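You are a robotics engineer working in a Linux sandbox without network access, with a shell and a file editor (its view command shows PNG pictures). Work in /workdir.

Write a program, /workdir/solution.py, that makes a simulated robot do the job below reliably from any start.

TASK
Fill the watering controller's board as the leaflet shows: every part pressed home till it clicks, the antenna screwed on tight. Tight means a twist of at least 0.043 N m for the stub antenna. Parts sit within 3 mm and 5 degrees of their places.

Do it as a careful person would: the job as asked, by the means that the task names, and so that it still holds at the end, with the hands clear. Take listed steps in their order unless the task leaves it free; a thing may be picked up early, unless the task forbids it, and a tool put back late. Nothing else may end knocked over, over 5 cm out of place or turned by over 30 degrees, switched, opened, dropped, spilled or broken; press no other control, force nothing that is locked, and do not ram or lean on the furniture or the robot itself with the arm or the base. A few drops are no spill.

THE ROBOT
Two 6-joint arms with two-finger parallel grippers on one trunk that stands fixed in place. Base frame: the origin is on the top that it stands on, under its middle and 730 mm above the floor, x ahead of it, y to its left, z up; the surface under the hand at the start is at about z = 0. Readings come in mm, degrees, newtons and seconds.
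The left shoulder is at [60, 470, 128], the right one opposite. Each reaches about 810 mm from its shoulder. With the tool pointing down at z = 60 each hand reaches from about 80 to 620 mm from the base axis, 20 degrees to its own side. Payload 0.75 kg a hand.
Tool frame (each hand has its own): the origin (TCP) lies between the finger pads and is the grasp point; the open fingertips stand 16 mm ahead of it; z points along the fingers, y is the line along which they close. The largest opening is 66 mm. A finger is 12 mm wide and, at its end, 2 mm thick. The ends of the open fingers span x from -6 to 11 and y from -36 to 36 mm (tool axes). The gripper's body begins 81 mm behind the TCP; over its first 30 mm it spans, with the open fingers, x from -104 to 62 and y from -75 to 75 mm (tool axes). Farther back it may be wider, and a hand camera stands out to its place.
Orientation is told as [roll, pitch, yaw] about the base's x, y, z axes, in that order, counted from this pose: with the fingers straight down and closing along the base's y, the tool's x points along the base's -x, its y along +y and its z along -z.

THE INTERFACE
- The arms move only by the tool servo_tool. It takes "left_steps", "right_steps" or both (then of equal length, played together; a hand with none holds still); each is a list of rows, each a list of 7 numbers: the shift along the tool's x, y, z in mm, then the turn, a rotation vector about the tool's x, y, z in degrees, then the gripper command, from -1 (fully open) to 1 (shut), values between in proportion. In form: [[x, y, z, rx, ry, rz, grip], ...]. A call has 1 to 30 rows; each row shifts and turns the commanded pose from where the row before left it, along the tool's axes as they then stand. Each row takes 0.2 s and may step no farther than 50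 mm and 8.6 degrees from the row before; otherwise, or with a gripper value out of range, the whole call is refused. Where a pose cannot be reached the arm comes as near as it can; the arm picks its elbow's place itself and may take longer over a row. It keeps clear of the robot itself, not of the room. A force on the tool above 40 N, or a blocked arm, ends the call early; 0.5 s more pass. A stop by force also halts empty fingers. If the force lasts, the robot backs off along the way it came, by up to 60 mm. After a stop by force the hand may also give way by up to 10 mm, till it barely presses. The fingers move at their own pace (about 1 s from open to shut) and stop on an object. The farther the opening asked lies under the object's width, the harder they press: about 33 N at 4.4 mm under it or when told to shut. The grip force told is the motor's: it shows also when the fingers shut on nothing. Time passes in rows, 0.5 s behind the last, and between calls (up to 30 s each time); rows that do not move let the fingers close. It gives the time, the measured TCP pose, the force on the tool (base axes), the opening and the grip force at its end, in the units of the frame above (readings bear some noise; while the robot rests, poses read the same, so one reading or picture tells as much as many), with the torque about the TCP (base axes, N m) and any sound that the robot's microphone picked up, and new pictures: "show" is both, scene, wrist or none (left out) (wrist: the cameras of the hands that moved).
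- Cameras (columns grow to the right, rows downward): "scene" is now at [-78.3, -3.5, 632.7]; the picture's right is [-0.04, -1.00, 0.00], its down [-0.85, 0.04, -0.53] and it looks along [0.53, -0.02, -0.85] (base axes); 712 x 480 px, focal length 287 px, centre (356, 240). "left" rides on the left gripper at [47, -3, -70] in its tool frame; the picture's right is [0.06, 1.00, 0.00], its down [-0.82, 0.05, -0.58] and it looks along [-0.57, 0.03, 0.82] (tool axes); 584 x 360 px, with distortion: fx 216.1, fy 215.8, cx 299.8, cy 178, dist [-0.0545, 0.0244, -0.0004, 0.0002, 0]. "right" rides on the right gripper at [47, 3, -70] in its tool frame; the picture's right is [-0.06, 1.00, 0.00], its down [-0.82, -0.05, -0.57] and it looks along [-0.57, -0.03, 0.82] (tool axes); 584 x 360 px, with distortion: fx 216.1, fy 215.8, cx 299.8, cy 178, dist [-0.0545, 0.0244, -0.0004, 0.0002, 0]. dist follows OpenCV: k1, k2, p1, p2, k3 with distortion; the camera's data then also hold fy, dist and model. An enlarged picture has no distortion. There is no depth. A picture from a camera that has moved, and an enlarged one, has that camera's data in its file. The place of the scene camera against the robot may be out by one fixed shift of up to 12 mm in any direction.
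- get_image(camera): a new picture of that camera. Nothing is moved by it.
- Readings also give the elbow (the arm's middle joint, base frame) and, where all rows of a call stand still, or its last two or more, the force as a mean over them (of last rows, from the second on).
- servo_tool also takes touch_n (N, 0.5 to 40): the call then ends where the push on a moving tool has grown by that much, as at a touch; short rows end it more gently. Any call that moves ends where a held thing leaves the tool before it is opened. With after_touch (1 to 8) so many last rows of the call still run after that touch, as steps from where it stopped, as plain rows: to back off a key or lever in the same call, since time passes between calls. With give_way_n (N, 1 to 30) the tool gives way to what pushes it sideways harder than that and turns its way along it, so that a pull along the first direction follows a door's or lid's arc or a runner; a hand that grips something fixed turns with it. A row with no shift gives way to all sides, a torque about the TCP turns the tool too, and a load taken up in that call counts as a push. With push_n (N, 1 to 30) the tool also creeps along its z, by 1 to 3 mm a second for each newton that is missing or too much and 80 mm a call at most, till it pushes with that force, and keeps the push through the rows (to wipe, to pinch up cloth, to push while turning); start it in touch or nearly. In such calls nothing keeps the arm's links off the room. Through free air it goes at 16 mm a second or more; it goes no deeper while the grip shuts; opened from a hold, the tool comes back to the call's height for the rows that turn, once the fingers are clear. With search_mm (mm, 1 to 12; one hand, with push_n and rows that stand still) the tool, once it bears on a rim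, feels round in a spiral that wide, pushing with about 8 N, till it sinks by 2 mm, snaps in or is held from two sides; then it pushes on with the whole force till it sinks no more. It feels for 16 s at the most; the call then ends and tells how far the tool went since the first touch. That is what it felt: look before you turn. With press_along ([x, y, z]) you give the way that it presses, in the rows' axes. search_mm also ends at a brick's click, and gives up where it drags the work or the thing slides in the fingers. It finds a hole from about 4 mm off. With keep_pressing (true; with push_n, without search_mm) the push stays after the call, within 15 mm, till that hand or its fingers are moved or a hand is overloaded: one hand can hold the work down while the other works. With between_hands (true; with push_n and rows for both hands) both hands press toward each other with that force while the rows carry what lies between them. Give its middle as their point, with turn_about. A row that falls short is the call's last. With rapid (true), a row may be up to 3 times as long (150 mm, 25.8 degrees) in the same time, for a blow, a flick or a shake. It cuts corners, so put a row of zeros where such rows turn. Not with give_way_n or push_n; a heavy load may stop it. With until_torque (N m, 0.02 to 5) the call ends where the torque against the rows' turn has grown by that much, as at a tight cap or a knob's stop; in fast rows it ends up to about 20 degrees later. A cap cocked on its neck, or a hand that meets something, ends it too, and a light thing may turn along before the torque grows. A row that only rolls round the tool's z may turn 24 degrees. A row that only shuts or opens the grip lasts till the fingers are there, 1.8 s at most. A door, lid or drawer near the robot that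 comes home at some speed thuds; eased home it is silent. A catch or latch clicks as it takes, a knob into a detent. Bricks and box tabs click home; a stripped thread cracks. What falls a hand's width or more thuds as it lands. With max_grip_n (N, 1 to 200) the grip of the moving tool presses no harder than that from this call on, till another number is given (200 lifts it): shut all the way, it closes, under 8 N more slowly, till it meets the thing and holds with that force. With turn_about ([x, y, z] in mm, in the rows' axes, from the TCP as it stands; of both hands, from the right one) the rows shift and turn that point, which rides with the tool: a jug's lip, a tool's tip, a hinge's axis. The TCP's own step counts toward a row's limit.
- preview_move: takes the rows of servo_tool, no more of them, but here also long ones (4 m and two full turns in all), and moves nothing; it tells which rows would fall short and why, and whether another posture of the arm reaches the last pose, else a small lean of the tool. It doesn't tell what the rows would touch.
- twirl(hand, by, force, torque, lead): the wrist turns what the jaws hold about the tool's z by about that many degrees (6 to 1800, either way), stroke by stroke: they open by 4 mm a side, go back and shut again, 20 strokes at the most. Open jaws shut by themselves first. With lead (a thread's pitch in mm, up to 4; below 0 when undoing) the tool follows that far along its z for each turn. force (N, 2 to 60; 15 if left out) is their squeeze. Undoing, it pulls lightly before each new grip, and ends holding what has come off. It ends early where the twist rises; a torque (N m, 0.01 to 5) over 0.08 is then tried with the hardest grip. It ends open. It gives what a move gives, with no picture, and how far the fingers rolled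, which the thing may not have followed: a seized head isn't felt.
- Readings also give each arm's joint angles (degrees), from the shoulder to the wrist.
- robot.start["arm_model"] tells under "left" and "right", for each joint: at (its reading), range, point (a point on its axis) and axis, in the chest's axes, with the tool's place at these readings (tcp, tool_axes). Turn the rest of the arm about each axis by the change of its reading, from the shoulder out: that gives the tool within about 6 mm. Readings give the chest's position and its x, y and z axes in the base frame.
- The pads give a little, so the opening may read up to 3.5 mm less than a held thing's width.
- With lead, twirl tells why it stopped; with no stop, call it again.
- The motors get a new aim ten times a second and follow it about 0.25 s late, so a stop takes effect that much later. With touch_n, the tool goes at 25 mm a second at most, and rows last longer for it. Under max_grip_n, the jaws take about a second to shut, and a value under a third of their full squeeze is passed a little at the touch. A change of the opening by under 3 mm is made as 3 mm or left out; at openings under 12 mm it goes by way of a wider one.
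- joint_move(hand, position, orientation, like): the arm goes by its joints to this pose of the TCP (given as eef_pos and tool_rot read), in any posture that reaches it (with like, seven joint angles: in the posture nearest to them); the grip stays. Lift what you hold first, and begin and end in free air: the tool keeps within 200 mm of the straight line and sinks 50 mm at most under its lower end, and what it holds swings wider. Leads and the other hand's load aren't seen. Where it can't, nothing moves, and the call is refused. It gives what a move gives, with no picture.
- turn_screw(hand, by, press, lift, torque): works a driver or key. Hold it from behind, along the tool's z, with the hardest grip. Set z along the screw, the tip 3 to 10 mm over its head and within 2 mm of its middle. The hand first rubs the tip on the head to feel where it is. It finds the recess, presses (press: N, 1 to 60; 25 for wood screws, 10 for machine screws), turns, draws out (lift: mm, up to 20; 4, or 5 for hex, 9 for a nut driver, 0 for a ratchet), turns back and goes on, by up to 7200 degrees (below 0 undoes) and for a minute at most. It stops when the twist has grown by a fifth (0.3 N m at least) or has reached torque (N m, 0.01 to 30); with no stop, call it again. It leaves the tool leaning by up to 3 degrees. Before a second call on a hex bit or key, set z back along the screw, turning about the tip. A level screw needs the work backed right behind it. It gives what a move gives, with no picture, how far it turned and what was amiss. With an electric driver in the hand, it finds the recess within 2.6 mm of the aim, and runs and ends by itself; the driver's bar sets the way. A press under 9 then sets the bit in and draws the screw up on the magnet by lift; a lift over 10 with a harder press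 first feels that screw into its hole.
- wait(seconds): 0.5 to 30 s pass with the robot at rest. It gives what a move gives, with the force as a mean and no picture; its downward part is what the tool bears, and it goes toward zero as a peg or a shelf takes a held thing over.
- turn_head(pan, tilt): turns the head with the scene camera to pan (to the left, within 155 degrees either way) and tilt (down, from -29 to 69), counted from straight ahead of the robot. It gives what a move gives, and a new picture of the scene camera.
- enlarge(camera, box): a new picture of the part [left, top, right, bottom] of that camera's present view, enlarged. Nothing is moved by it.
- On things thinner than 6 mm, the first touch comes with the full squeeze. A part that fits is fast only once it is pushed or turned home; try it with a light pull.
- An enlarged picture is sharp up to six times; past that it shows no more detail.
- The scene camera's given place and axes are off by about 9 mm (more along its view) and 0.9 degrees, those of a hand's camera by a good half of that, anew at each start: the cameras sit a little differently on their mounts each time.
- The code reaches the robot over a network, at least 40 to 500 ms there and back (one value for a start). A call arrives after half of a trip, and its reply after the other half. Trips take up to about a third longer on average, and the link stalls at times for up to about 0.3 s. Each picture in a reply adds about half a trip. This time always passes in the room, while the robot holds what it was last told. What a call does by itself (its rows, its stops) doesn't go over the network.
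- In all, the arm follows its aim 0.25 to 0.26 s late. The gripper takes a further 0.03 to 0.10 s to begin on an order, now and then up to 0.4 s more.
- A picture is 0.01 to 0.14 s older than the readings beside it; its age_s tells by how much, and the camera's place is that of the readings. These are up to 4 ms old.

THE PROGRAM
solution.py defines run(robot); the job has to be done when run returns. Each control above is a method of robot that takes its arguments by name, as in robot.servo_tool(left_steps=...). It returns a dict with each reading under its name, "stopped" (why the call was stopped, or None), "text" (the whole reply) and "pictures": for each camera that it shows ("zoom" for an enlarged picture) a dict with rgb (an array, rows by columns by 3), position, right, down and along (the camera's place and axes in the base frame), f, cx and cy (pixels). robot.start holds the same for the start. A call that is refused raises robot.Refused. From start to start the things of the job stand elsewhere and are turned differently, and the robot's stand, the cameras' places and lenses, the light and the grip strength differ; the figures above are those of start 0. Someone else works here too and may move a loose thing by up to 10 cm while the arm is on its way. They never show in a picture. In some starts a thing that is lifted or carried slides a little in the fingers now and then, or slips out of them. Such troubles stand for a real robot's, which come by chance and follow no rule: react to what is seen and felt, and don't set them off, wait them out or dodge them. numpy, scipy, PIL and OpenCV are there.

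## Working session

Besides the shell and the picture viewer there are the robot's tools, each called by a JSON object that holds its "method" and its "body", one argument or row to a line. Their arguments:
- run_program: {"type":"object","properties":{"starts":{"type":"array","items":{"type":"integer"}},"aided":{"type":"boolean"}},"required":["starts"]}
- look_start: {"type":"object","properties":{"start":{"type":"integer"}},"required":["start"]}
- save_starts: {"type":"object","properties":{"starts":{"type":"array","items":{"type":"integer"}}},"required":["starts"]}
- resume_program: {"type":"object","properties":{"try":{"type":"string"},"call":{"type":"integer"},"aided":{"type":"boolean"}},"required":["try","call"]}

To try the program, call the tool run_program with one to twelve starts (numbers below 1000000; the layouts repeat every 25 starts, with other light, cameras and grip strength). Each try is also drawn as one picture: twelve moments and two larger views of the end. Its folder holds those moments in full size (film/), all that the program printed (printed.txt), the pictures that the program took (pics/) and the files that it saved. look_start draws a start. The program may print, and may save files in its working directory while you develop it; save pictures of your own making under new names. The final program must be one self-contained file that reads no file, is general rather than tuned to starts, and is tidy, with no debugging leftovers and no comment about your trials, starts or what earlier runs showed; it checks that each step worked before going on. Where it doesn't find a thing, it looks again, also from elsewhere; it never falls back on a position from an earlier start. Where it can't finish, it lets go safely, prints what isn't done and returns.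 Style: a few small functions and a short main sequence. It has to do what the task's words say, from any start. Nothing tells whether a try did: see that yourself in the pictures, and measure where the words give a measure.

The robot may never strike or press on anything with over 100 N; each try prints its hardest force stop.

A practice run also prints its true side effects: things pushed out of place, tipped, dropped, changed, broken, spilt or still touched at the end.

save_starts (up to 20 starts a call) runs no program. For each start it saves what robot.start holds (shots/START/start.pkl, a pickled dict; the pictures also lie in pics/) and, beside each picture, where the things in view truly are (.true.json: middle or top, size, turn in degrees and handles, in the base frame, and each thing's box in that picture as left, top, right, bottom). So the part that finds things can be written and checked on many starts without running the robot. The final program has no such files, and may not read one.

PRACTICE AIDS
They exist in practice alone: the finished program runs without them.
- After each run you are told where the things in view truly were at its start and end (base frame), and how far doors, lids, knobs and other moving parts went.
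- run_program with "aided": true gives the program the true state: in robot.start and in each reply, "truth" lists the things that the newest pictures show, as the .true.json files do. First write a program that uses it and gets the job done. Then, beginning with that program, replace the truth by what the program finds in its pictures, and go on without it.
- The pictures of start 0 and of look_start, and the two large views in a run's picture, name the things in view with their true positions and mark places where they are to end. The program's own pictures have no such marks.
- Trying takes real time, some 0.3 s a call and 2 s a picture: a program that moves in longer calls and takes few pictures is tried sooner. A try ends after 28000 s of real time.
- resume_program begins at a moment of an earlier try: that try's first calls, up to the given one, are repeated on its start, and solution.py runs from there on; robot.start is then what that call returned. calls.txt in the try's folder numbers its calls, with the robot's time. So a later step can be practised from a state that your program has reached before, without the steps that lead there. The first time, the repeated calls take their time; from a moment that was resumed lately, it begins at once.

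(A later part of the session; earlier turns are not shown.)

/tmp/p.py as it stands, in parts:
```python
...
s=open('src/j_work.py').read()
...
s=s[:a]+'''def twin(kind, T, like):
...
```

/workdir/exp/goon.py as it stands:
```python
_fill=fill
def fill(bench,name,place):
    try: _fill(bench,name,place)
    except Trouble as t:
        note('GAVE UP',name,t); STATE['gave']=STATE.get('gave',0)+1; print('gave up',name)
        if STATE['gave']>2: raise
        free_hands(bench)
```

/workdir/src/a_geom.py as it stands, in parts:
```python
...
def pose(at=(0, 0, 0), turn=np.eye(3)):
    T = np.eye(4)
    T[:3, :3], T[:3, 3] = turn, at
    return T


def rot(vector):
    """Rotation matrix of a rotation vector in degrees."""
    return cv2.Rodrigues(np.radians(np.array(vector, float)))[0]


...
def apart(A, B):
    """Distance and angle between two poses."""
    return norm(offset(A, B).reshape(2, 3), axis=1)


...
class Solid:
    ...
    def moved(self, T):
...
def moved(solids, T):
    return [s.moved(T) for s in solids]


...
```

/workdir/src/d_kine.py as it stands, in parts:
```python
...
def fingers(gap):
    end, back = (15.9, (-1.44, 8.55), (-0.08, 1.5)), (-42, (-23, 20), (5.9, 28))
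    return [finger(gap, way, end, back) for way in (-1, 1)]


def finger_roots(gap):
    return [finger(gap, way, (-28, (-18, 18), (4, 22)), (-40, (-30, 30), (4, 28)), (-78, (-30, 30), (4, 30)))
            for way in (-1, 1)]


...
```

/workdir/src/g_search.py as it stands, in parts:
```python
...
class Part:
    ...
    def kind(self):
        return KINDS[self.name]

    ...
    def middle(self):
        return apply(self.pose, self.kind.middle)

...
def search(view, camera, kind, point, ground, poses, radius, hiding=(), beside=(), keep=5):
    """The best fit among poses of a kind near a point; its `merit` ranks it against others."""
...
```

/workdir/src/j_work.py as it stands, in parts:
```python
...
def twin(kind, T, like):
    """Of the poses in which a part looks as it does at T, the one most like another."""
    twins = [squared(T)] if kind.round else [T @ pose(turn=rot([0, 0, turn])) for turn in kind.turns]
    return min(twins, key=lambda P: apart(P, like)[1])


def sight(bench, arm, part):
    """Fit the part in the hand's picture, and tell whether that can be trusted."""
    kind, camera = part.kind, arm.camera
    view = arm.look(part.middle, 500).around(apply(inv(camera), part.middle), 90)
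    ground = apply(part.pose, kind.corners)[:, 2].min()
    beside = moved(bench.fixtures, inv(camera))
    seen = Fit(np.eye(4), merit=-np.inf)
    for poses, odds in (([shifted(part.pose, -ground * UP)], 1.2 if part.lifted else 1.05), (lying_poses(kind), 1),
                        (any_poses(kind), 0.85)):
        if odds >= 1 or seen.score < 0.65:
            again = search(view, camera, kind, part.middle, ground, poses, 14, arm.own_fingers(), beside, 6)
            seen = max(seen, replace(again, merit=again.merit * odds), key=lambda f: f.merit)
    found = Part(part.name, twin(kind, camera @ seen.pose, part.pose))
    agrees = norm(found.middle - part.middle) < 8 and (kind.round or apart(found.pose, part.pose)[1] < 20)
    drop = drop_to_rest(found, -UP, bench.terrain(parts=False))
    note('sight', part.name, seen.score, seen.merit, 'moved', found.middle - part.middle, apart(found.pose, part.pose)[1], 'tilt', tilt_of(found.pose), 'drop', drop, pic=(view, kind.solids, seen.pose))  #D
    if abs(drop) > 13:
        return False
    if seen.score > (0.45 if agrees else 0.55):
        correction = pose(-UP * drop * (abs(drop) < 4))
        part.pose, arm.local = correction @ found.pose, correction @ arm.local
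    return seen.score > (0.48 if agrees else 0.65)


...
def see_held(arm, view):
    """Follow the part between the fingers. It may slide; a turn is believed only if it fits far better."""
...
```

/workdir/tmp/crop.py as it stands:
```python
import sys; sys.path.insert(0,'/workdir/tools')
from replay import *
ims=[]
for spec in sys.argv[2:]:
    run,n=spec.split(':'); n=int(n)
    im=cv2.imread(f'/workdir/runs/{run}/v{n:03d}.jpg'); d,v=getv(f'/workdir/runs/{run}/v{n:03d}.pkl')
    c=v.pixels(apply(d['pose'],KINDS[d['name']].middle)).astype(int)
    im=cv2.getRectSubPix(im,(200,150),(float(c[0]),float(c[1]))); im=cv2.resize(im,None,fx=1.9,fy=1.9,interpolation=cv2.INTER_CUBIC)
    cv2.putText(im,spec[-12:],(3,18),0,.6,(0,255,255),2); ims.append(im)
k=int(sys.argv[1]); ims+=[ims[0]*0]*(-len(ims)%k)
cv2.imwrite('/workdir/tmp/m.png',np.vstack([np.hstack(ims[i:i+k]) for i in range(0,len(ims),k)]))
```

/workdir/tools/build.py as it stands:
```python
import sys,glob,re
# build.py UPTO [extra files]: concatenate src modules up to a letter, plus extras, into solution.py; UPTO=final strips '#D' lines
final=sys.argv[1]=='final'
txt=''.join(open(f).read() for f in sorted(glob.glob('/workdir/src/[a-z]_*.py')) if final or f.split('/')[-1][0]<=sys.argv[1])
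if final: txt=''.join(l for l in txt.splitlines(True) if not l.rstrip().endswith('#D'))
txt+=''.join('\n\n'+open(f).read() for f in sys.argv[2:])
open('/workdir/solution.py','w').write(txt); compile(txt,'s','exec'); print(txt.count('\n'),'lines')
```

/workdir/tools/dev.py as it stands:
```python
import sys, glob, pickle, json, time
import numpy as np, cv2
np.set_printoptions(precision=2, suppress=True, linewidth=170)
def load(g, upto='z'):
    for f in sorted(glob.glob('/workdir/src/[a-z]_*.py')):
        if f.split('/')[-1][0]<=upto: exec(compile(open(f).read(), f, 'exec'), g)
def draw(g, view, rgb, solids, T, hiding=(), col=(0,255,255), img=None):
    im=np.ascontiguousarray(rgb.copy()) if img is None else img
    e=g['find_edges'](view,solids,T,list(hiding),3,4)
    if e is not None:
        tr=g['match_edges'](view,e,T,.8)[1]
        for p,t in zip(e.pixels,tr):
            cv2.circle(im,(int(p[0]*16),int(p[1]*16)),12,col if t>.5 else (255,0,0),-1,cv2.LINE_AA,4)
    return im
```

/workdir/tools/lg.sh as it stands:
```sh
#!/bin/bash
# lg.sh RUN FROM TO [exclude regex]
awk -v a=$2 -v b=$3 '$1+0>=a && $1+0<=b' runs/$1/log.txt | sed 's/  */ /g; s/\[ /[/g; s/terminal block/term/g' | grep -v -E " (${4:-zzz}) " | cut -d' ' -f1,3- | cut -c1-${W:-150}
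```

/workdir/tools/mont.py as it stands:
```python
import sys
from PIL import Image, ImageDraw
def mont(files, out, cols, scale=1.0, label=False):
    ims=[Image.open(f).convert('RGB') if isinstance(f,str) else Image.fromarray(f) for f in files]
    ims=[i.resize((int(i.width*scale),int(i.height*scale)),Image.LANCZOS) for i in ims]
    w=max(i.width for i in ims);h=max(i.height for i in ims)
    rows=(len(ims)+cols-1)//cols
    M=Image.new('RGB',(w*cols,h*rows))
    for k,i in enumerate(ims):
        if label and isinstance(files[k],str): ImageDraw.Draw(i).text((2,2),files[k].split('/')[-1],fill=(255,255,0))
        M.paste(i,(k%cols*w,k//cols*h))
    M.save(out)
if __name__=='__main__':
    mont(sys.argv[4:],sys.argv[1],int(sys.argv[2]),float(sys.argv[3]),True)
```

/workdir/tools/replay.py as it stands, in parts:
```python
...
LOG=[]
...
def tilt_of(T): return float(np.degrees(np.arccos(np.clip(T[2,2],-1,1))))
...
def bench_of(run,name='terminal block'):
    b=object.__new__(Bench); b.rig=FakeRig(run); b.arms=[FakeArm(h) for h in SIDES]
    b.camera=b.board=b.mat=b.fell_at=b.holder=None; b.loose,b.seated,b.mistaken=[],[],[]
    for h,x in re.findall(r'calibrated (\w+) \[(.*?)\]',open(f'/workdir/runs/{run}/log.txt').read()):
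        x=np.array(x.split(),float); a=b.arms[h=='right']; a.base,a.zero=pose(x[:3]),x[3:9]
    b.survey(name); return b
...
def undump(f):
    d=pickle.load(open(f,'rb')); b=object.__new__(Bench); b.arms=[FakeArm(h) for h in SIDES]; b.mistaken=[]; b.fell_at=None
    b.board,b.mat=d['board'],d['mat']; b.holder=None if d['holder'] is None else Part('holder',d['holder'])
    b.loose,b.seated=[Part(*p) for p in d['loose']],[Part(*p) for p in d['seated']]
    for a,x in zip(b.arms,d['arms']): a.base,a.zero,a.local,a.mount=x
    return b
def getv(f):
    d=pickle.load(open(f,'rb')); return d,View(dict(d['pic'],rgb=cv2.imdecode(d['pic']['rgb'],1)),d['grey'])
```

```bash
cd /workdir; sed -i 's/    if abs(drop) > 13:/    if drop < -13:/' src/j_work.py; cat tmp/t_sv.py; ls runs | tr '\n' ' ' | tail -c 900
```

```text
exec(open('/workdir/tools/replay.py').read())
for run in sys.argv[1:]:
    LOG.clear(); t=time.time(); b=bench_of(run,'knob')
    print(run,len(b.loose),b.missing,round(time.time()-t),[(l[1][:4],*l[2].round().astype(int).tolist(),round(l[3]),round(float(l[4]),2),round(l[5])) for l in LOG if l[0]=='found' and (l[1][:4] in 'term' or l[4]<.7)])
    pickle.dump(dump(b),open(f'tmp/bench_{run}.pkl','wb'))
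002_start1 004_start0 005_start0 006_start0 007_start0 007_start12 007_start23 008_start0 008_start2 008_start4 008_start8 009_start1 009_start3 010_start1 011_start1 012_start3 013_start0 013_start12 013_start13 013_start17 013_start18 013_start23 013_start4 013_start5 014_start26 014_start28 015_start21 015_start6 015_start9 016_start1 016_start23 016_start6 016_start9 017_start1 018_start1 019_start32 019_start35 019_start36 019_start39 019_start41 019_start44 020_start52 020_start53 020_start55 020_start58 020_start62 020_start63 021_start53 021_start55 021_start62 022_start28 022_start3 022_start30 022_start5 022_start53 022_start80 023_start57 023_start60 023_start65 023_start83 023_start87 023_start88 
```

```bash
cd /workdir; export OMP_NUM_THREADS=1; cat > tmp/t_sv2.py <<'E'
exec(open('/workdir/tools/replay.py').read())
for run in sys.argv[1:]:
    LOG.clear(); t=time.time(); b=bench_of(run,'knob')
    old=undump(sorted(glob.glob(f'runs/{run}/bench_*.pkl'),key=lambda f:int(f.split('_')[-1][:-4]))[0])
    diff=[]
    for p in b.loose:
        o=min([o for o in old.loose if o.name==p.name],key=lambda o:norm(o.middle-p.middle),default=None)
        if o is None or norm(o.middle-p.middle)>3 or apart(twin(p.kind,o.pose,p.pose),p.pose)[1]>10 and not p.kind.round: diff.append((p.name[:5],p.middle.round().tolist(),round(tilt_of(p.pose)),o and o.middle.round().tolist(),o and round(tilt_of(o.pose))))
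    print(run,len(b.loose),b.missing,round(time.time()-t),'low',[(l[1][:4],round(float(l[4]),2),round(l[5])) for l in LOG if l[0]=='found' and l[4]<.66],'diff',diff,flush=True)
E
(python tmp/t_sv2.py 023_start{57,60,65,83,87,88} > tmp/o1.txt 2>&1 &) ; python tmp/t_sv2.py 020_start{52,53,55,58,62,63} > tmp/o2.txt 2>&1; sleep 60; cat tmp/o1.txt tmp/o2.txt
```

```text
023_start57 19 [] 56 low [('knob', 0.62, 208), ('knob', 0.62, 207)] diff []
023_start60 19 [] 52 low [('cloc', 0.55, 339)] diff []
023_start65 19 [] 26 low [('knob', 0.62, 220), ('knob', 0.63, 192)] diff []
023_start83 19 [] 25 low [('knob', 0.58, 188)] diff [('relay', [170.0, 239.0, 18.0], 17, [309.0, 231.0, 23.0], 0)]
023_start87 19 [] 45 low [('knob', 0.61, 169)] diff []
023_start88 18 ['relay'] 31 low [] diff []
020_start52 19 [] 25 low [('knob', 0.61, 205), ('knob', 0.66, 181)] diff [('termi', [484.0, 224.0, 17.0], 90, [478.0, 222.0, 22.0], 179)]
020_start53 19 [] 26 low [] diff []
020_start55 19 [] 37 low [('knob', 0.65, 222)] diff []
020_start58 18 ['fuse'] 22 low [('knob', 0.54, 166)] diff [('relay', [159.0, 232.0, 18.0], 17, [298.0, 224.0, 23.0], 0)]
020_start62 19 [] 36 low [('knob', 0.61, 197)] diff []
020_start63 18 ['relay'] 29 low [] diff []
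```

```bash
cd /workdir; export OMP_NUM_THREADS=1; cat > tmp/t_held2.py <<'E'
import sys; sys.path.insert(0,'/workdir/tools')
from replay import *
np.set_printoptions(precision=1,suppress=True,linewidth=200)
S=[]
class A:
    def own_fingers(s): return moved(fingers(s.gap+1)+finger_roots(s.gap),inv(s.mount))
    def reading(s,n): return s.gap
for run in sorted(glob.glob('runs/'+sys.argv[1])):
    bad=False
    for l in open(run+'/log.txt'):
        if ' gripped ' in l: bad=False
        m=re.search(r'held ([\d.]+) \[(.*?)\] gap ([\d.]+) #(\d+)',l)
        if not m or bad: continue
        d,v=getv(f'{run}/v{int(m[4]):03d}.pkl'); o=np.array(m[2].split(),float)
        if len(d['cams'])!=1: continue
        a=A(); (a.camera,a.mount,a.gap),=d['cams'].values(); new=a.mount@d['pose']; a.held=pose(new[:3,3]-o[:3],rot(-o[3:])@new[:3,:3]); a.part=Part(d['name'],new)
        bad=abs(o[4])>3
        LOG.clear(); see_held(a,v); x=LOG[-1]; S.append((d['name'],float(m[1]),x[1],norm(o[:3]),norm(x[2][:3])))
        if norm(x[2][:3])>2.2 or norm(x[2][3:])>3 and not a.part.kind.round or x[1]<.6: print(run[5:],m[4],d['name'][:6],'old',m[1],o,'new %.2f'%x[1],x[2],flush=True)
for n in sorted({s[0] for s in S}): print(n,np.array([s[1:] for s in S if s[0]==n]).mean(0).round(2).tolist(),end='; ')
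E
(python tmp/t_held2.py '023_*' > tmp/o1.txt 2>&1 &) ; python tmp/t_held2.py '020_*' > tmp/o2.txt 2>&1; sleep 30; cat tmp/o1.txt; echo; cat tmp/o2.txt
```

```text
023_start57 90 fuse old 0.83 [-0.7 -0.2  2.2  0.6 -0.  -0.3] new 0.82 [-0.8 -0.1  2.3  0.3 -0.  -0.3]
023_start57 190 knob old 0.56 [-0.8 -0.1  0.2 -0.2 -0.   0. ] new 0.52 [ 0.1  0.1 -0.5  0.1  0.  -0. ]
023_start60 24 termin old 0.88 [-1.7  0.1 -2.   0.1 -0.  -0.1] new 0.88 [-1.7  0.1 -2.   0.1 -0.  -0.1]
023_start60 94 fuse old 0.67 [ 1.3 -0.1 -2.1 -0.1 -0.   0.1] new 0.87 [ 1.3 -0.1 -2.1 -0.1 -0.   0.1]
023_start65 68 relay old 0.84 [-1.2 -0.1 -2.2  0.3  0.   0.1] new 0.84 [-1.2 -0.1 -2.2  0.3  0.   0. ]
023_start88 48 relay old 0.82 [-0.4  0.  -2.2 -0.3 -0.2  0.3] new 0.84 [-0.3  0.  -2.3 -0.3 -0.2  0.3]
023_start88 82 clock  old 0.80 [ 0.6 -0.6 -0.4  0.3  0.1  6.2] new 0.86 [ 0.6 -0.6 -0.4  0.3  0.1  6.2]
023_start88 100 displa old 0.85 [ 0.4  0.   2.3 -0.1 -0.   0.1] new 0.85 [ 0.4  0.   2.3 -0.1 -0.   0.1]
alarm [0.83, 0.84, 0.63, 0.58]; antenna [0.77, 0.8, 0.35, 0.34]; clock board [0.77, 0.83, 0.46, 0.55]; display [0.85, 0.86, 0.55, 0.55]; fuse [0.8, 0.85, 0.73, 0.65]; knob [0.72, 0.75, 0.51, 0.51]; main controller [0.77, 0.77, 0.45, 0.47]; power module [0.67, 0.72, 0.5, 0.47]; relay [0.85, 0.88, 0.52, 0.53]; soil board [0.74, 0.76, 0.41, 0.5]; terminal block [0.8, 0.86, 0.8, 0.61]; wireless board [0.74, 0.75, 0.33, 0.32]; 
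020_start52 80 soil b old 0.62 [-0.4 -0.1 -1.   0.  -0.  -0.1] new 0.59 [-0.2 -0.1 -1.3  0.  -0.  -0.1]
020_start52 87 clock  old 0.56 [ 0.1  0.1 -0.1  0.1  0.1  0. ] new 0.86 [  0.1   0.6   0.2   1.    0.5 -11.3]
020_start52 89 clock  old 0.55 [ 0.  -0.   0.1  0.   0.1  0. ] new 0.85 [  0.    0.5   0.3   0.9   0.3 -11.2]
020_start52 91 clock  old 0.56 [ 0.  -0.1 -0.1  0.1  0.1  0.2] new 0.83 [ -0.3   0.7  -0.3   0.1  -2.1 -11.2]
020_start52 93 clock  old 0.56 [-0.  -0.  -0.   0.1  0.1  0.1] new 0.84 [ -0.2   0.9  -0.3  -0.1  -1.8 -11.6]
020_start52 95 clock  old 0.53 [ 0.1 -0.  -0.2 -0.   0.1  0.1] new 0.85 [ -0.    1.   -0.4  -0.4  -1.3 -12.2]
020_start52 97 clock  old 0.54 [-0.   0.   0.1 -0.1  0.1  0.2] new 0.84 [ -0.2   0.9  -0.1  -0.3  -1.7 -12.3]
020_start52 99 clock  old 0.56 [ 0.   0.  -0.  -0.1  0.1  0.3] new 0.85 [ -0.3   0.9  -0.1  -0.2  -1.8 -12.5]
020_start52 101 clock  old 0.53 [ 0.1 -0.  -0.2  0.   0.   0. ] new 0.84 [ -0.1   1.   -0.4  -0.2  -1.7 -12.8]
020_start52 103 clock  old 0.48 [-0.  -0.  -0.1 -0.   0.   0.2] new 0.82 [ -0.2   1.1   0.2  -0.8  -0.7 -13.5]
020_start52 106 clock  old 0.73 [ 2.1  0.   1.  -0.3  0.2 -0.4] new 0.83 [ 2.4  0.2  0.7 -1.1  0.2 -0.6]
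020_start52 136 knob old 0.76 [-1.1 -0.   2.   0.   0.   0. ] new 0.76 [-1.1  0.   2.  -0.1  0.   0. ]
020_start53 108 displa old 0.75 [ 0.2  0.   2.9 -1.  -0.1  0. ] new 0.77 [ 0.2 -0.   2.9 -1.  -0.1  0.1]
020_start55 48 relay old 0.92 [ 0.   0.1  3.4 -0.1 -0.4 -0. ] new 0.93 [ 0.1  0.1  3.3 -0.1 -0.3 -0. ]
020_start55 60 relay old 0.94 [-0.5 -0.1  2.3  0.3 -0.4 -0.3] new 0.94 [-0.5 -0.1  2.3  0.3 -0.4 -0.3]
020_start55 66 relay old 0.94 [ 0.9  0.2  2.1 -0.5 -0.1  0. ] new 0.94 [ 0.9  0.2  2.1 -0.5 -0.1  0. ]
020_start55 83 soil b old 0.55 [-0.8  0.   1.5  0.  -0.1 -0.3] new 0.50 [-0.5  0.2  0.9  0.2 -0.1 -0.5]
020_start58 62 termin old 0.60 [-0.  -0.  -0.1 -0.   0.   0.1] new 0.59 [ 0.   0.  -0.1  0.   0.   0.1]
020_start58 68 termin old 0.58 [ 0.  -0.  -0.2  0.   0.1  0.1] new 0.57 [ 0.   0.  -0.3  0.   0.1  0.1]
020_start63 24 termin old 0.84 [ 1.3 -0.4 -2.6  0.1  6.7 -0. ] new 0.88 [ 1.1 -0.4 -3.7 -0.   0.  -0. ]
020_start63 61 power  old 0.60 [ 0.4 -0.1 -2.9 -0.1  0.  -0.2] new 0.63 [ 0.5 -0.1 -3.  -0.1  0.1 -0.2]
alarm [0.85, 0.87, 0.64, 0.65]; antenna [0.78, 0.8, 0.51, 0.5]; clock board [0.69, 0.84, 0.34, 0.65]; display [0.83, 0.84, 0.47, 0.46]; fuse [0.85, 0.89, 0.58, 0.58]; knob [0.73, 0.76, 0.46, 0.44]; main controller [0.77, 0.79, 0.28, 0.31]; power module [0.72, 0.75, 0.7, 0.72]; relay [0.86, 0.88, 0.57, 0.59]; soil board [0.7, 0.71, 0.48, 0.7]; terminal block [0.81, 0.86, 0.71, 0.58]; wireless board [0.76, 0.77, 0.39, 0.38]; 
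```

```bash
cd /workdir; export OMP_NUM_THREADS=1; python tools/build.py z exp/debug.py exp/goon.py; python -c "import solution"
```

```text
1957 lines
```

{"method": "run_program", "body": {
  "starts": [57,60,87,67,68,70,72,74,50,59]
}}

```text
start 57: the program ran to its end; ended at 1083 s after 580 calls; force stops 0; side effects: none; picture: runs/024_start57/film.png
truly, at the start (base frame, mm): carrier board middle [278.0, -15.0, 26.0], turned -90.0 degrees; valve relay middle [284.0, 166.0, 23.0], turned -175.0 degrees; terminal block middle [351.0, 160.0, 17.0], turned -121.0 degrees; valve relay middle [306.0, 264.0, 23.0], turned 76.0 degrees; terminal block middle [413.0, -239.0, 17.0], turned 13.0 degrees; valve relay middle [263.0, 374.0, 23.0], turned -68.0 degrees; terminal block middle [414.0, -137.0, 17.0], turned -114.0 degrees; valve relay middle [452.0, 14.0, 23.0], turned 55.0 degrees; terminal block middle [438.0, 166.0, 17.0], turned -153.0 degrees; power module middle [266.0, -225.0, 23.0], turned -125.0 degrees; wireless board middle [128.0, -112.0, 9.0], turned 6.0 degrees; main controller middle [204.0, 178.0, 20.0], turned 73.0 degrees; timer board middle [130.0, 257.0, 9.0], turned -150.0 degrees; soil sensor board middle [133.0, 359.0, 10.0], turned 21.0 degrees; display module middle [113.0, -310.0, 8.0], turned 178.0 degrees; alarm buzzer middle [303.0, -333.0, 21.0], turned -38.0 degrees
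truly, at the end (base frame, mm): carrier board middle [278.0, -15.0, 26.0], turned -90.0 degrees; valve relay middle [304.0, 9.0, 36.0], turned -90.0 degrees; terminal block middle [350.0, 53.0, 34.0], turned 91.0 degrees; valve relay middle [304.0, 53.0, 36.0], turned -90.0 degrees; terminal block middle [350.0, 9.0, 34.0], turned 90.0 degrees; valve relay middle [304.0, 97.0, 36.0], turned -90.0 degrees; terminal block middle [350.0, -35.0, 34.0], turned 90.0 degrees; valve relay middle [304.0, -35.0, 36.0], turned -90.0 degrees; terminal block middle [350.0, 97.0, 34.0], turned 90.0 degrees; power module middle [304.0, -79.0, 35.0], turned -90.0 degrees; wireless board middle [302.0, -123.0, 33.0], turned -90.0 degrees; main controller middle [232.0, 93.0, 33.0], turned -90.0 degrees; timer board middle [228.0, 45.0, 33.0], turned -90.0 degrees; soil sensor board middle [228.0, 2.0, 33.0], turned -89.0 degrees; display module middle [228.0, -51.0, 32.0], turned -90.0 degrees; alarm buzzer middle [251.0, -119.0, 34.0], turned -90.0 degrees
seated 19 real 2305 ['103:termi:the terminal block is not where it was seen']

start 60: the program ran to its end; ended at 1170 s after 703 calls; force stops 0; side effects: none; picture: runs/024_start60/film.png
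truly, at the start (base frame, mm): carrier board middle [328.0, 35.0, 26.0], turned -90.0 degrees; valve relay middle [343.0, 223.0, 23.0], turned -36.0 degrees; terminal block middle [465.0, 61.0, 17.0], turned 35.0 degrees; valve relay middle [268.0, 375.0, 23.0], turned 3.0 degrees; terminal block middle [453.0, -119.0, 17.0], turned 82.0 degrees; valve relay middle [181.0, 386.0, 12.0], turned 140.0 degrees; terminal block middle [454.0, 183.0, 17.0], turned -140.0 degrees; valve relay middle [473.0, 251.0, 23.0], turned 22.0 degrees; terminal block middle [490.0, -109.0, 17.0], turned -130.0 degrees; power module middle [484.0, -182.0, 23.0], turned -103.0 degrees; wireless board middle [192.0, -111.0, 9.0], turned -3.0 degrees; main controller middle [195.0, 187.0, 10.0], turned 0.0 degrees; timer board middle [356.0, 431.0, 15.0], turned 165.0 degrees; soil sensor board middle [178.0, 335.0, 10.0], turned -103.0 degrees; display module middle [169.0, -25.0, 8.0], turned 4.0 degrees; alarm buzzer middle [375.0, -195.0, 21.0], turned 69.0 degrees
truly, at the end (base frame, mm): carrier board middle [324.0, 9.0, 26.0], turned -90.0 degrees; valve relay middle [350.0, -11.0, 36.0], turned -90.0 degrees; terminal block middle [395.0, 77.0, 34.0], turned 90.0 degrees; valve relay middle [349.0, 77.0, 36.0], turned -90.0 degrees; terminal block middle [396.0, -11.0, 34.0], turned 90.0 degrees; valve relay middle [349.0, 121.0, 36.0], turned -90.0 degrees; terminal block middle [395.0, 121.0, 34.0], turned 90.0 degrees; valve relay middle [349.0, 33.0, 36.0], turned -90.0 degrees; terminal block middle [395.0, 33.0, 34.0], turned 90.0 degrees; power module middle [350.0, -55.0, 35.0], turned -89.0 degrees; wireless board middle [348.0, -99.0, 33.0], turned -90.0 degrees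; main controller middle [277.0, 116.0, 33.0], turned -89.0 degrees; timer board middle [273.0, 68.0, 33.0], turned -90.0 degrees; soil sensor board middle [273.0, 25.0, 33.0], turned -89.0 degrees; display module middle [274.0, -28.0, 32.0], turned -89.0 degrees; alarm buzzer middle [297.0, -95.0, 34.0], turned -90.0 degrees
seated 19 real 2516 []

start 87: the program ran to its end; ended at 1250 s after 715 calls; force stops 0; side effects: none; picture: runs/024_start87/film.png
truly, at the start (base frame, mm): carrier board middle [318.0, -16.0, 26.0], turned -91.0 degrees; valve relay middle [346.0, 175.0, 23.0], turned -96.0 degrees; terminal block middle [395.0, -209.0, 17.0], turned 119.0 degrees; valve relay middle [321.0, 265.0, 23.0], turned 178.0 degrees; terminal block middle [510.0, -97.0, 17.0], turned 77.0 degrees; valve relay middle [306.0, 330.0, 23.0], turned 14.0 degrees; terminal block middle [476.0, -226.0, 17.0], turned -159.0 degrees; valve relay middle [420.0, 206.0, 23.0], turned -165.0 degrees; terminal block middle [477.0, 195.0, 17.0], turned -122.0 degrees; power module middle [489.0, -162.0, 23.0], turned -172.0 degrees; wireless board middle [156.0, -178.0, 9.0], turned -64.0 degrees; main controller middle [261.0, 179.0, 20.0], turned -90.0 degrees; timer board middle [186.0, 274.0, 10.0], turned -2.0 degrees; soil sensor board middle [240.0, 355.0, 21.0], turned -114.0 degrees; display module middle [240.0, -265.0, 19.0], turned -99.0 degrees; alarm buzzer middle [213.0, -348.0, 21.0], turned 108.0 degrees
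truly, at the end (base frame, mm): carrier board middle [318.0, -17.0, 26.0], turned -91.0 degrees; valve relay middle [343.0, -37.0, 36.0], turned -91.0 degrees; terminal block middle [390.0, 6.0, 34.0], turned 89.0 degrees; valve relay middle [345.0, 51.0, 36.0], turned -90.0 degrees; terminal block middle [391.0, 50.0, 34.0], turned 89.0 degrees; valve relay middle [345.0, 95.0, 36.0], turned -91.0 degrees; terminal block middle [389.0, -38.0, 34.0], turned 88.0 degrees; valve relay middle [344.0, 7.0, 36.0], turned -91.0 degrees; terminal block middle [391.0, 94.0, 34.0], turned 89.0 degrees; power module middle [343.0, -81.0, 35.0], turned -91.0 degrees; wireless board middle [340.0, -125.0, 33.0], turned -91.0 degrees; main controller middle [273.0, 92.0, 33.0], turned -91.0 degrees; timer board middle [269.0, 44.0, 33.0], turned -91.0 degrees; soil sensor board middle [268.0, 1.0, 33.0], turned -91.0 degrees; display module middle [267.0, -52.0, 32.0], turned -91.0 degrees; alarm buzzer middle [289.0, -120.0, 34.0], turned -91.0 degrees
seated 19 real 2688 ['275:fuse:the fuse does not go into its socket']

start 67: the program ran to its end; ended at 1076 s after 568 calls; force stops 0; side effects: none; picture: runs/024_start67/film.png
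truly, at the start (base frame, mm): carrier board middle [329.0, -65.0, 26.0], turned -90.0 degrees; valve relay middle [332.0, 118.0, 23.0], turned 163.0 degrees; terminal block middle [522.0, -217.0, 17.0], turned -22.0 degrees; valve relay middle [232.0, 346.0, 18.0], turned 37.0 degrees; terminal block middle [517.0, -280.0, 17.0], turned -27.0 degrees; valve relay middle [322.0, 292.0, 23.0], turned 32.0 degrees; terminal block middle [476.0, -58.0, 17.0], turned -120.0 degrees; valve relay middle [414.0, 133.0, 23.0], turned -177.0 degrees; terminal block middle [488.0, -179.0, 17.0], turned 51.0 degrees; power module middle [330.0, -240.0, 23.0], turned -89.0 degrees; wireless board middle [181.0, -200.0, 10.0], turned 115.0 degrees; main controller middle [166.0, 45.0, 9.0], turned 77.0 degrees; timer board middle [180.0, 170.0, 9.0], turned 37.0 degrees; soil sensor board middle [173.0, 306.0, 10.0], turned -60.0 degrees; display module middle [259.0, -270.0, 19.0], turned -85.0 degrees; alarm buzzer middle [194.0, -112.0, 15.0], turned -176.0 degrees
truly, at the end (base frame, mm): carrier board middle [328.0, -66.0, 26.0], turned -90.0 degrees; valve relay middle [354.0, -86.0, 36.0], turned -90.0 degrees; terminal block middle [400.0, 2.0, 34.0], turned 90.0 degrees; valve relay middle [354.0, 46.0, 36.0], turned -90.0 degrees; terminal block middle [400.0, -42.0, 34.0], turned 90.0 degrees; valve relay middle [354.0, 2.0, 36.0], turned -90.0 degrees; terminal block middle [400.0, -86.0, 34.0], turned 90.0 degrees; valve relay middle [354.0, -42.0, 36.0], turned -90.0 degrees; terminal block middle [400.0, 46.0, 34.0], turned 90.0 degrees; power module middle [354.0, -130.0, 35.0], turned -90.0 degrees; wireless board middle [352.0, -174.0, 33.0], turned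 -90.0 degrees; main controller middle [282.0, 42.0, 33.0], turned -90.0 degrees; timer board middle [278.0, -5.0, 33.0], turned -91.0 degrees; soil sensor board middle [278.0, -48.0, 33.0], turned -90.0 degrees; display module middle [278.0, -101.0, 32.0], turned -90.0 degrees; alarm buzzer middle [301.0, -170.0, 34.0], turned -90.0 degrees
seated 19 real 2467 ['62:termi:the terminal block is not where it was seen']

start 68: the program ran to its end; ended at 947 s after 551 calls; force stops 0; side effects: none; picture: runs/024_start68/film.png
truly, at the start (base frame, mm): carrier board middle [278.0, -15.0, 26.0], turned -90.0 degrees; valve relay middle [304.0, 177.0, 23.0], turned -95.0 degrees; terminal block middle [350.0, -233.0, 17.0], turned -158.0 degrees; valve relay middle [214.0, 351.0, 23.0], turned 124.0 degrees; terminal block middle [442.0, -222.0, 17.0], turned 39.0 degrees; valve relay middle [304.0, 382.0, 19.0], turned 157.0 degrees; terminal block middle [462.0, 4.0, 17.0], turned -71.0 degrees; valve relay middle [412.0, 208.0, 23.0], turned 40.0 degrees; terminal block middle [443.0, 133.0, 17.0], turned -174.0 degrees; power module middle [284.0, -210.0, 23.0], turned -88.0 degrees; wireless board middle [131.0, -268.0, 10.0], turned 153.0 degrees; main controller middle [110.0, 153.0, 9.0], turned -41.0 degrees; timer board middle [237.0, 270.0, 20.0], turned -4.0 degrees; soil sensor board middle [139.0, 259.0, 10.0], turned -95.0 degrees; display module middle [135.0, -97.0, 9.0], turned 38.0 degrees; alarm buzzer middle [131.0, -24.0, 10.0], turned -80.0 degrees
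truly, at the end (base frame, mm): carrier board middle [278.0, -15.0, 26.0], turned -90.0 degrees; valve relay middle [304.0, -35.0, 36.0], turned -90.0 degrees; terminal block middle [350.0, -34.0, 34.0], turned 91.0 degrees; valve relay middle [304.0, 53.0, 36.0], turned -90.0 degrees; terminal block middle [350.0, 10.0, 34.0], turned 91.0 degrees; valve relay middle [304.0, 97.0, 36.0], turned -90.0 degrees; terminal block middle [350.0, 54.0, 34.0], turned 89.0 degrees; valve relay middle [304.0, 9.0, 36.0], turned -90.0 degrees; terminal block middle [350.0, 98.0, 34.0], turned 90.0 degrees; power module middle [304.0, -79.0, 35.0], turned -90.0 degrees; wireless board middle [302.0, -123.0, 33.0], turned -90.0 degrees; main controller middle [232.0, 93.0, 33.0], turned -90.0 degrees; timer board middle [228.0, 45.0, 33.0], turned -90.0 degrees; soil sensor board middle [228.0, 2.0, 33.0], turned -90.0 degrees; display module middle [228.0, -51.0, 32.0], turned -90.0 degrees; alarm buzzer middle [251.0, -119.0, 34.0], turned -90.0 degrees
seated 19 real 2131 []

start 70: the program ran to its end; ended at 1504 s after 716 calls; force stops 4, the hardest at 45 N; side effects: none; picture: runs/024_start70/film.png
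truly, at the start (base frame, mm): carrier board middle [325.0, -61.0, 26.0], turned -90.0 degrees; valve relay middle [474.0, -27.0, 23.0], turned -135.0 degrees; terminal block middle [383.0, 117.0, 17.0], turned -167.0 degrees; valve relay middle [220.0, 324.0, 23.0], turned 21.0 degrees; terminal block middle [485.0, 156.0, 17.0], turned 38.0 degrees; valve relay middle [181.0, 186.0, 13.0], turned -86.0 degrees; terminal block middle [503.0, -245.0, 17.0], turned 27.0 degrees; valve relay middle [501.0, 79.0, 23.0], turned -51.0 degrees; terminal block middle [438.0, 117.0, 17.0], turned -34.0 degrees; power module middle [313.0, -253.0, 23.0], turned -102.0 degrees; wireless board middle [189.0, -233.0, 10.0], turned 3.0 degrees; main controller middle [264.0, 133.0, 20.0], turned -89.0 degrees; timer board middle [268.0, 250.0, 20.0], turned -58.0 degrees; soil sensor board middle [331.0, 334.0, 21.0], turned -115.0 degrees; display module middle [178.0, -375.0, 8.0], turned -69.0 degrees; alarm buzzer middle [191.0, -303.0, 10.0], turned 74.0 degrees
truly, at the end (base frame, mm): carrier board middle [324.0, -62.0, 26.0], turned -90.0 degrees; valve relay middle [350.0, -82.0, 36.0], turned -90.0 degrees; terminal block middle [396.0, -38.0, 34.0], turned 90.0 degrees; valve relay middle [350.0, 50.0, 36.0], turned -90.0 degrees; terminal block middle [396.0, 50.0, 34.0], turned 90.0 degrees; valve relay middle [350.0, 6.0, 36.0], turned -90.0 degrees; terminal block middle [396.0, -82.0, 34.0], turned 89.0 degrees; valve relay middle [350.0, -38.0, 36.0], turned -90.0 degrees; terminal block middle [396.0, 6.0, 34.0], turned 90.0 degrees; power module middle [351.0, -126.0, 35.0], turned -90.0 degrees; wireless board middle [189.0, -233.0, 10.0], turned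 3.0 degrees; main controller middle [278.0, 46.0, 33.0], turned -90.0 degrees; timer board middle [274.0, -2.0, 33.0], turned -90.0 degrees; soil sensor board middle [274.0, -45.0, 33.0], turned -90.0 degrees; display module middle [275.0, -98.0, 32.0], turned -90.0 degrees; alarm buzzer middle [298.0, -166.0, 34.0], turned -90.0 degrees
gave up wireless board
seated 18 real 3089 ['296:wirel:the wireless board is not where it was seen', '319:wirel:the wireless board is not where it was seen', '343:wirel:the wireless board is not where it was seen', '367:wirel:the wireless board is not where it was seen', '384:wirel:stopped in row 18 (left hand): the force on the tool passed ', '391:wirel:stopped in row 7 (left hand): the force on the tool passed i', '398:wirel:stopped in row 8 (left hand): the force on the tool passed i', '405:wirel:stopped in row 8 (left hand): the force on the tool passed i']

start 72: the program ran to its end; ended at 1100 s after 612 calls; force stops 0; side effects: none; picture: runs/024_start72/film.png
truly, at the start (base frame, mm): carrier board middle [328.0, 35.0, 26.0], turned -90.0 degrees; valve relay middle [388.0, 221.0, 23.0], turned 176.0 degrees; terminal block middle [454.0, 163.0, 17.0], turned 33.0 degrees; valve relay middle [254.0, 323.0, 23.0], turned -143.0 degrees; terminal block middle [436.0, 249.0, 17.0], turned 137.0 degrees; valve relay middle [331.0, 361.0, 23.0], turned 16.0 degrees; terminal block middle [506.0, -95.0, 17.0], turned 64.0 degrees; valve relay middle [495.0, 225.0, 23.0], turned 75.0 degrees; terminal block middle [490.0, -134.0, 17.0], turned -46.0 degrees; power module middle [495.0, -182.0, 23.0], turned 114.0 degrees; wireless board middle [330.0, -234.0, 20.0], turned 71.0 degrees; main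 controller middle [227.0, 227.0, 20.0], turned -5.0 degrees; timer board middle [312.0, 448.0, 16.0], turned -167.0 degrees; soil sensor board middle [186.0, 398.0, 10.0], turned -28.0 degrees; display module middle [166.0, -152.0, 8.0], turned 146.0 degrees; alarm buzzer middle [255.0, -303.0, 21.0], turned 14.0 degrees
truly, at the end (base frame, mm): carrier board middle [326.0, 37.0, 26.0], turned -89.0 degrees; valve relay middle [352.0, 17.0, 36.0], turned -89.0 degrees; terminal block middle [397.0, 105.0, 34.0], turned 91.0 degrees; valve relay middle [351.0, 105.0, 36.0], turned -89.0 degrees; terminal block middle [397.0, 149.0, 34.0], turned 91.0 degrees; valve relay middle [351.0, 149.0, 36.0], turned -89.0 degrees; terminal block middle [398.0, 61.0, 34.0], turned 91.0 degrees; valve relay middle [352.0, 61.0, 36.0], turned -89.0 degrees; terminal block middle [398.0, 17.0, 34.0], turned 90.0 degrees; power module middle [353.0, -27.0, 35.0], turned -89.0 degrees; wireless board middle [351.0, -71.0, 33.0], turned -90.0 degrees; main controller middle [279.0, 144.0, 33.0], turned -89.0 degrees; timer board middle [275.0, 96.0, 33.0], turned -89.0 degrees; soil sensor board middle [276.0, 53.0, 33.0], turned -90.0 degrees; display module middle [276.0, 0.0, 32.0], turned -90.0 degrees; alarm buzzer middle [300.0, -68.0, 34.0], turned -90.0 degrees
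seated 19 real 2344 ['416:main :stopped in row 15 (left hand): the held thing left the tool;']

start 74: the program ran to its end; ended at 959 s after 554 calls; force stops 0; side effects: none; picture: runs/024_start74/film.png
truly, at the start (base frame, mm): carrier board middle [329.0, -65.0, 26.0], turned -90.0 degrees; valve relay middle [361.0, 149.0, 23.0], turned -69.0 degrees; terminal block middle [515.0, 59.0, 17.0], turned 148.0 degrees; valve relay middle [172.0, 249.0, 12.0], turned 140.0 degrees; terminal block middle [492.0, -86.0, 17.0], turned -128.0 degrees; valve relay middle [229.0, 327.0, 18.0], turned -11.0 degrees; terminal block middle [373.0, -289.0, 17.0], turned -1.0 degrees; valve relay middle [474.0, 87.0, 23.0], turned 179.0 degrees; terminal block middle [474.0, 2.0, 17.0], turned 137.0 degrees; power module middle [482.0, -234.0, 23.0], turned 17.0 degrees; wireless board middle [270.0, -406.0, 20.0], turned 25.0 degrees; main controller middle [169.0, 104.0, 9.0], turned -45.0 degrees; timer board middle [300.0, 190.0, 20.0], turned -54.0 degrees; soil sensor board middle [347.0, 307.0, 21.0], turned 162.0 degrees; display module middle [195.0, -356.0, 9.0], turned -97.0 degrees; alarm buzzer middle [272.0, -314.0, 21.0], turned -68.0 degrees
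truly, at the end (base frame, mm): carrier board middle [328.0, -65.0, 26.0], turned -90.0 degrees; valve relay middle [354.0, -41.0, 36.0], turned -90.0 degrees; terminal block middle [400.0, 47.0, 34.0], turned 90.0 degrees; valve relay middle [354.0, 3.0, 36.0], turned -90.0 degrees; terminal block middle [400.0, -41.0, 34.0], turned 90.0 degrees; valve relay middle [354.0, 47.0, 36.0], turned -90.0 degrees; terminal block middle [400.0, -85.0, 34.0], turned 90.0 degrees; valve relay middle [354.0, -85.0, 36.0], turned -90.0 degrees; terminal block middle [400.0, 3.0, 34.0], turned 89.0 degrees; power module middle [354.0, -129.0, 35.0], turned -90.0 degrees; wireless board middle [351.0, -173.0, 33.0], turned -90.0 degrees; main controller middle [282.0, 43.0, 33.0], turned -90.0 degrees; timer board middle [278.0, -5.0, 33.0], turned -90.0 degrees; soil sensor board middle [278.0, -48.0, 33.0], turned -90.0 degrees; display module middle [278.0, -101.0, 32.0], turned -90.0 degrees; alarm buzzer middle [300.0, -169.0, 34.0], turned -90.0 degrees
seated 19 real 2037 []

start 50: the program ran to its end; ended at 1275 s after 706 calls; force stops 0; side effects: none; picture: runs/024_start50/film.png
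truly, at the start (base frame, mm): carrier board middle [329.0, -65.0, 26.0], turned -90.0 degrees; valve relay middle [353.0, 127.0, 23.0], turned -95.0 degrees; terminal block middle [470.0, 158.0, 17.0], turned 10.0 degrees; valve relay middle [162.0, 316.0, 12.0], turned 6.0 degrees; terminal block middle [458.0, -22.0, 17.0], turned -71.0 degrees; valve relay middle [353.0, 274.0, 23.0], turned -70.0 degrees; terminal block middle [465.0, -76.0, 17.0], turned 29.0 degrees; valve relay middle [509.0, -161.0, 23.0], turned -171.0 degrees; terminal block middle [500.0, -86.0, 17.0], turned 178.0 degrees; power module middle [334.0, -260.0, 23.0], turned -88.0 degrees; wireless board middle [199.0, -341.0, 15.0], turned 49.0 degrees; main controller middle [268.0, 130.0, 20.0], turned -89.0 degrees; timer board middle [188.0, 161.0, 10.0], turned -158.0 degrees; soil sensor board middle [316.0, 196.0, 21.0], turned 29.0 degrees; display module middle [184.0, -115.0, 9.0], turned 28.0 degrees; alarm buzzer middle [280.0, -312.0, 21.0], turned 159.0 degrees
truly, at the end (base frame, mm): carrier board middle [327.0, -65.0, 26.0], turned -90.0 degrees; valve relay middle [354.0, -42.0, 36.0], turned -90.0 degrees; terminal block middle [400.0, 46.0, 34.0], turned 90.0 degrees; valve relay middle [354.0, 46.0, 36.0], turned -90.0 degrees; terminal block middle [400.0, 2.0, 34.0], turned 90.0 degrees; valve relay middle [354.0, 2.0, 36.0], turned -91.0 degrees; terminal block middle [400.0, -42.0, 34.0], turned 90.0 degrees; valve relay middle [353.0, -86.0, 36.0], turned -91.0 degrees; terminal block middle [399.0, -86.0, 34.0], turned 89.0 degrees; power module middle [353.0, -130.0, 35.0], turned -90.0 degrees; wireless board middle [351.0, -174.0, 33.0], turned -90.0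 degrees; main controller middle [282.0, 43.0, 33.0], turned -90.0 degrees; timer board middle [278.0, -5.0, 33.0], turned -90.0 degrees; soil sensor board middle [278.0, -48.0, 33.0], turned -90.0 degrees; display module middle [277.0, -101.0, 32.0], turned -91.0 degrees; alarm buzzer middle [300.0, -169.0, 34.0], turned -90.0 degrees
seated 19 real 2665 ['277:fuse:the fuse does not go into its socket']

start 59: the program ran to its end; ended at 1394 s after 751 calls; force stops 1, the hardest at 40 N; side effects: none; picture: runs/024_start59/film.png
truly, at the start (base frame, mm): carrier board middle [328.0, -65.0, 26.0], turned -90.0 degrees; valve relay middle [354.0, 127.0, 23.0], turned -95.0 degrees; terminal block middle [369.0, -241.0, 17.0], turned 15.0 degrees; valve relay middle [335.0, 379.0, 12.0], turned 67.0 degrees; terminal block middle [463.0, -17.0, 17.0], turned 126.0 degrees; valve relay middle [291.0, 163.0, 23.0], turned -96.0 degrees; terminal block middle [510.0, -66.0, 17.0], turned 146.0 degrees; valve relay middle [446.0, 150.0, 23.0], turned 103.0 degrees; terminal block middle [503.0, -11.0, 17.0], turned -151.0 degrees; power module middle [491.0, -273.0, 23.0], turned -172.0 degrees; wireless board middle [316.0, -332.0, 20.0], turned -93.0 degrees; main controller middle [171.0, 39.0, 9.0], turned -107.0 degrees; timer board middle [196.0, 338.0, 10.0], turned -28.0 degrees; soil sensor board middle [236.0, 190.0, 21.0], turned -5.0 degrees; display module middle [167.0, -51.0, 8.0], turned -138.0 degrees; alarm buzzer middle [158.0, -291.0, 10.0], turned -30.0 degrees
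truly, at the end (base frame, mm): carrier board middle [328.0, -65.0, 26.0], turned -90.0 degrees; valve relay middle [354.0, -85.0, 36.0], turned -90.0 degrees; terminal block middle [369.0, -241.0, 17.0], turned 15.0 degrees; valve relay middle [354.0, 47.0, 36.0], turned -90.0 degrees; terminal block middle [400.0, 3.0, 34.0], turned 90.0 degrees; valve relay middle [354.0, 3.0, 36.0], turned -90.0 degrees; terminal block middle [400.0, -41.0, 34.0], turned 90.0 degrees; valve relay middle [354.0, -41.0, 36.0], turned -91.0 degrees; terminal block middle [400.0, 47.0, 34.0], turned 90.0 degrees; power module middle [354.0, -129.0, 35.0], turned -90.0 degrees; wireless board middle [352.0, -173.0, 33.0], turned -90.0 degrees; main controller middle [282.0, 43.0, 33.0], turned -90.0 degrees; timer board middle [278.0, -5.0, 33.0], turned -90.0 degrees; soil sensor board middle [278.0, -48.0, 33.0], turned -90.0 degrees; display module middle [278.0, -101.0, 32.0], turned -90.0 degrees; alarm buzzer middle [301.0, -169.0, 34.0], turned -90.0 degrees
gave up terminal block
gave up fuse
gave up antenna
Stopped, as there is no way to take the antenna. Not fitted: antenna.
seated 16 real 2410 ['159:termi:something is in the way to the terminal block', '173:termi:something is in the way to the terminal block', '187:termi:something is in the way to the terminal block', '202:termi:something is in the way to the terminal block', '216:termi:something is in the way to the terminal block', '230:termi:something is in the way to the terminal block', '244:termi:something is in the way to the terminal block', '258:termi:something is in the way to the terminal block']
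```

```bash
cd /workdir; for s in 57 60 87 67 68 70 72 74 50; do echo -n "$s: "; grep -E "stroke" runs/024_start$s/log.txt | awk '{printf "%s%s ", int($4), ($5=="True"?"T":"")}'; echo; done; W=170 tools/lg.sh 024_start59 0 175 "step|wiggled|seat|push|peck|held|home|reply" | grep -v "found" | tail -32; grep found runs/024_start59/log.txt | cut -c1-100
```

```text
57: 319 319 319 124T 21T 
60: 319 319 319 143T 12T 
87: 320 45T 319 318 85T 3T 
67: 318 318 318 134T 15T 
68: 311 311 311 170T 17T 
70: 319 319 319 149T 7T 
72: 319 319 319 6T 132T 31T 
74: 311 311 311 180T 12T 
50: 319 319 319 124T 6T 
91 plan left 85 20.00 lean 50.35 40.00 to [410.2 7.6 24. ] 0.00 cost 3.98
96 at part [0.8 1.1 0.7]
97 gripped 18.60 20.00 [1.7 1.4 1.3]
111 ===== term [-24. 72.] [518.2 -63.4 17.4]
111 plan right 28 20.00 lean 29.96 30.00 to [294.7 -248.9 17.2] 90.00 cost 17.57
114 sight term 0.89 699.23 moved [1.1 1.2 -0.1] 0.19 tilt 90.21 drop -0.25 #16
114 plan right 28 20.00 lean 29.79 30.00 to [294.7 -248.9 17.2] 90.00 cost 15.49
117 at part [0.5 0.5 -0.2]
118 gripped 18.60 20.00 [0.5 0.8 -0.2]
125 put [-0. 0. 0.1 -0.2 0. -0.3] [0.1 1.7 5.5]
128 ===== term [-24. 72.] [300. -258. 17.2]
128 plan right 205 20.00 lean 50.00 40.00 to [409.6 -36.4 24. ] 0.00 cost 6.97
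131 sight term 0.60 342.86 moved [-1.7 0.7 -0.8] 1.07 tilt 90.68 drop -1.00 #19
131 plan right 205 20.00 lean 50.68 40.00 to [409.6 -36.4 24. ] 0.00 cost 5.15
134 at part [0.2 -0.2 0.1]
135 gripped 18.60 20.00 [0.1 -0.2 -0. ]
149 ===== term [20. 72.] [375.3 -236. 17.5]
149 plan right 85 20.00 lean 50.18 40.00 to [409. -80.4 24. ] 0.00 cost 5.86
151 sight term 0.88 694.12 moved [0.1 1.1 -1. ] 0.98 tilt 90.78 drop -1.00 #25
151 plan right 85 20.00 lean 50.78 40.00 to [409. -80.4 24. ] 0.00 cost 3.98
153 sight term 0.80 648.90 moved [-1.1 -1.1 -1.1] 0.50 tilt 90.59 drop -1.00 #26
153 plan right 85 20.00 lean 50.59 40.00 to [409. -80.4 24. ] 0.00 cost -10.03
159 at part [2.8 1.3 8.2]
159 TROUBLE something is in the way to the term
163 ===== term [20. 72.] [374.3 -236. 17.4]
163 plan right 85 20.00 lean 50.59 40.00 to [409. -80.4 24. ] 0.00 cost 9.96
165 sight term 0.85 691.02 moved [1.7 0.8 -0.7] 0.49 tilt 90.55 drop -0.75 #27
165 plan right 85 20.00 lean 50.55 40.00 to [409. -80.4 24. ] 0.00 cost 7.90
167 sight term 0.83 651.42 moved [-0.7 0.1 -0.7] 0.16 tilt 90.57 drop -0.75 #28
167 plan right 85 20.00 lean 50.57 40.00 to [409. -80.4 24. ] 0.00 cost -6.10
173 at part [2.3 0. 8.2]
173 TROUBLE something is in the way to the term
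52 72s found main controller [181.6  47.    9.5] 1.11 0.85 1444.97
52 72s found relay [303.6 169.3  23.1] 0.46 0.90 1433.09
52 72s found relay [457.7 153.8  23.4] 0.62 0.91 1428.58
52 72s found display [176.4 -42.8   8.5] 0.76 0.81 1411.91
52 72s found relay [364.9 132.   23.4] 1.15 0.90 1341.94
52 72s found power module [ 496.  -269.6   22.8] 0.69 0.87 1271.16
52 72s found alarm [ 164.2 -284.1    9.5] 0.49 0.90 957.89
52 72s found fuse [ 133.3 -227.8    6.2] 90.31 0.85 722.39
52 72s found terminal block [ 375.3 -236.    17.5] 90.17 0.79 687.01
52 72s found terminal block [471.3 -12.9  17.6] 90.93 0.78 621.97
52 72s found terminal block [518.2 -63.4  17.4] 90.04 0.80 608.98
52 72s found terminal block [510.8  -8.1  17.6] 89.99 0.78 607.29
52 72s found holder [ 416.1 -379.5   44.9] 1.07 0.84 1959.24
52 72s found wireless board [ 321.1 -326.6   20.2] 0.30 0.87 1175.07
52 72s found soil board [249.  197.3  20.6] 0.56 0.84 621.94
52 72s found relay [350.6 384.8  11.9] 179.41 0.85 1436.01
52 72s found clock board [211.1 346.7  10.5] 40.59 0.83 919.38
52 72s found knob [483.9  26.6  19.6] 1.60 0.65 239.81
52 72s found knob [ 476.9 -431.    19.5] 1.22 0.67 183.26
```

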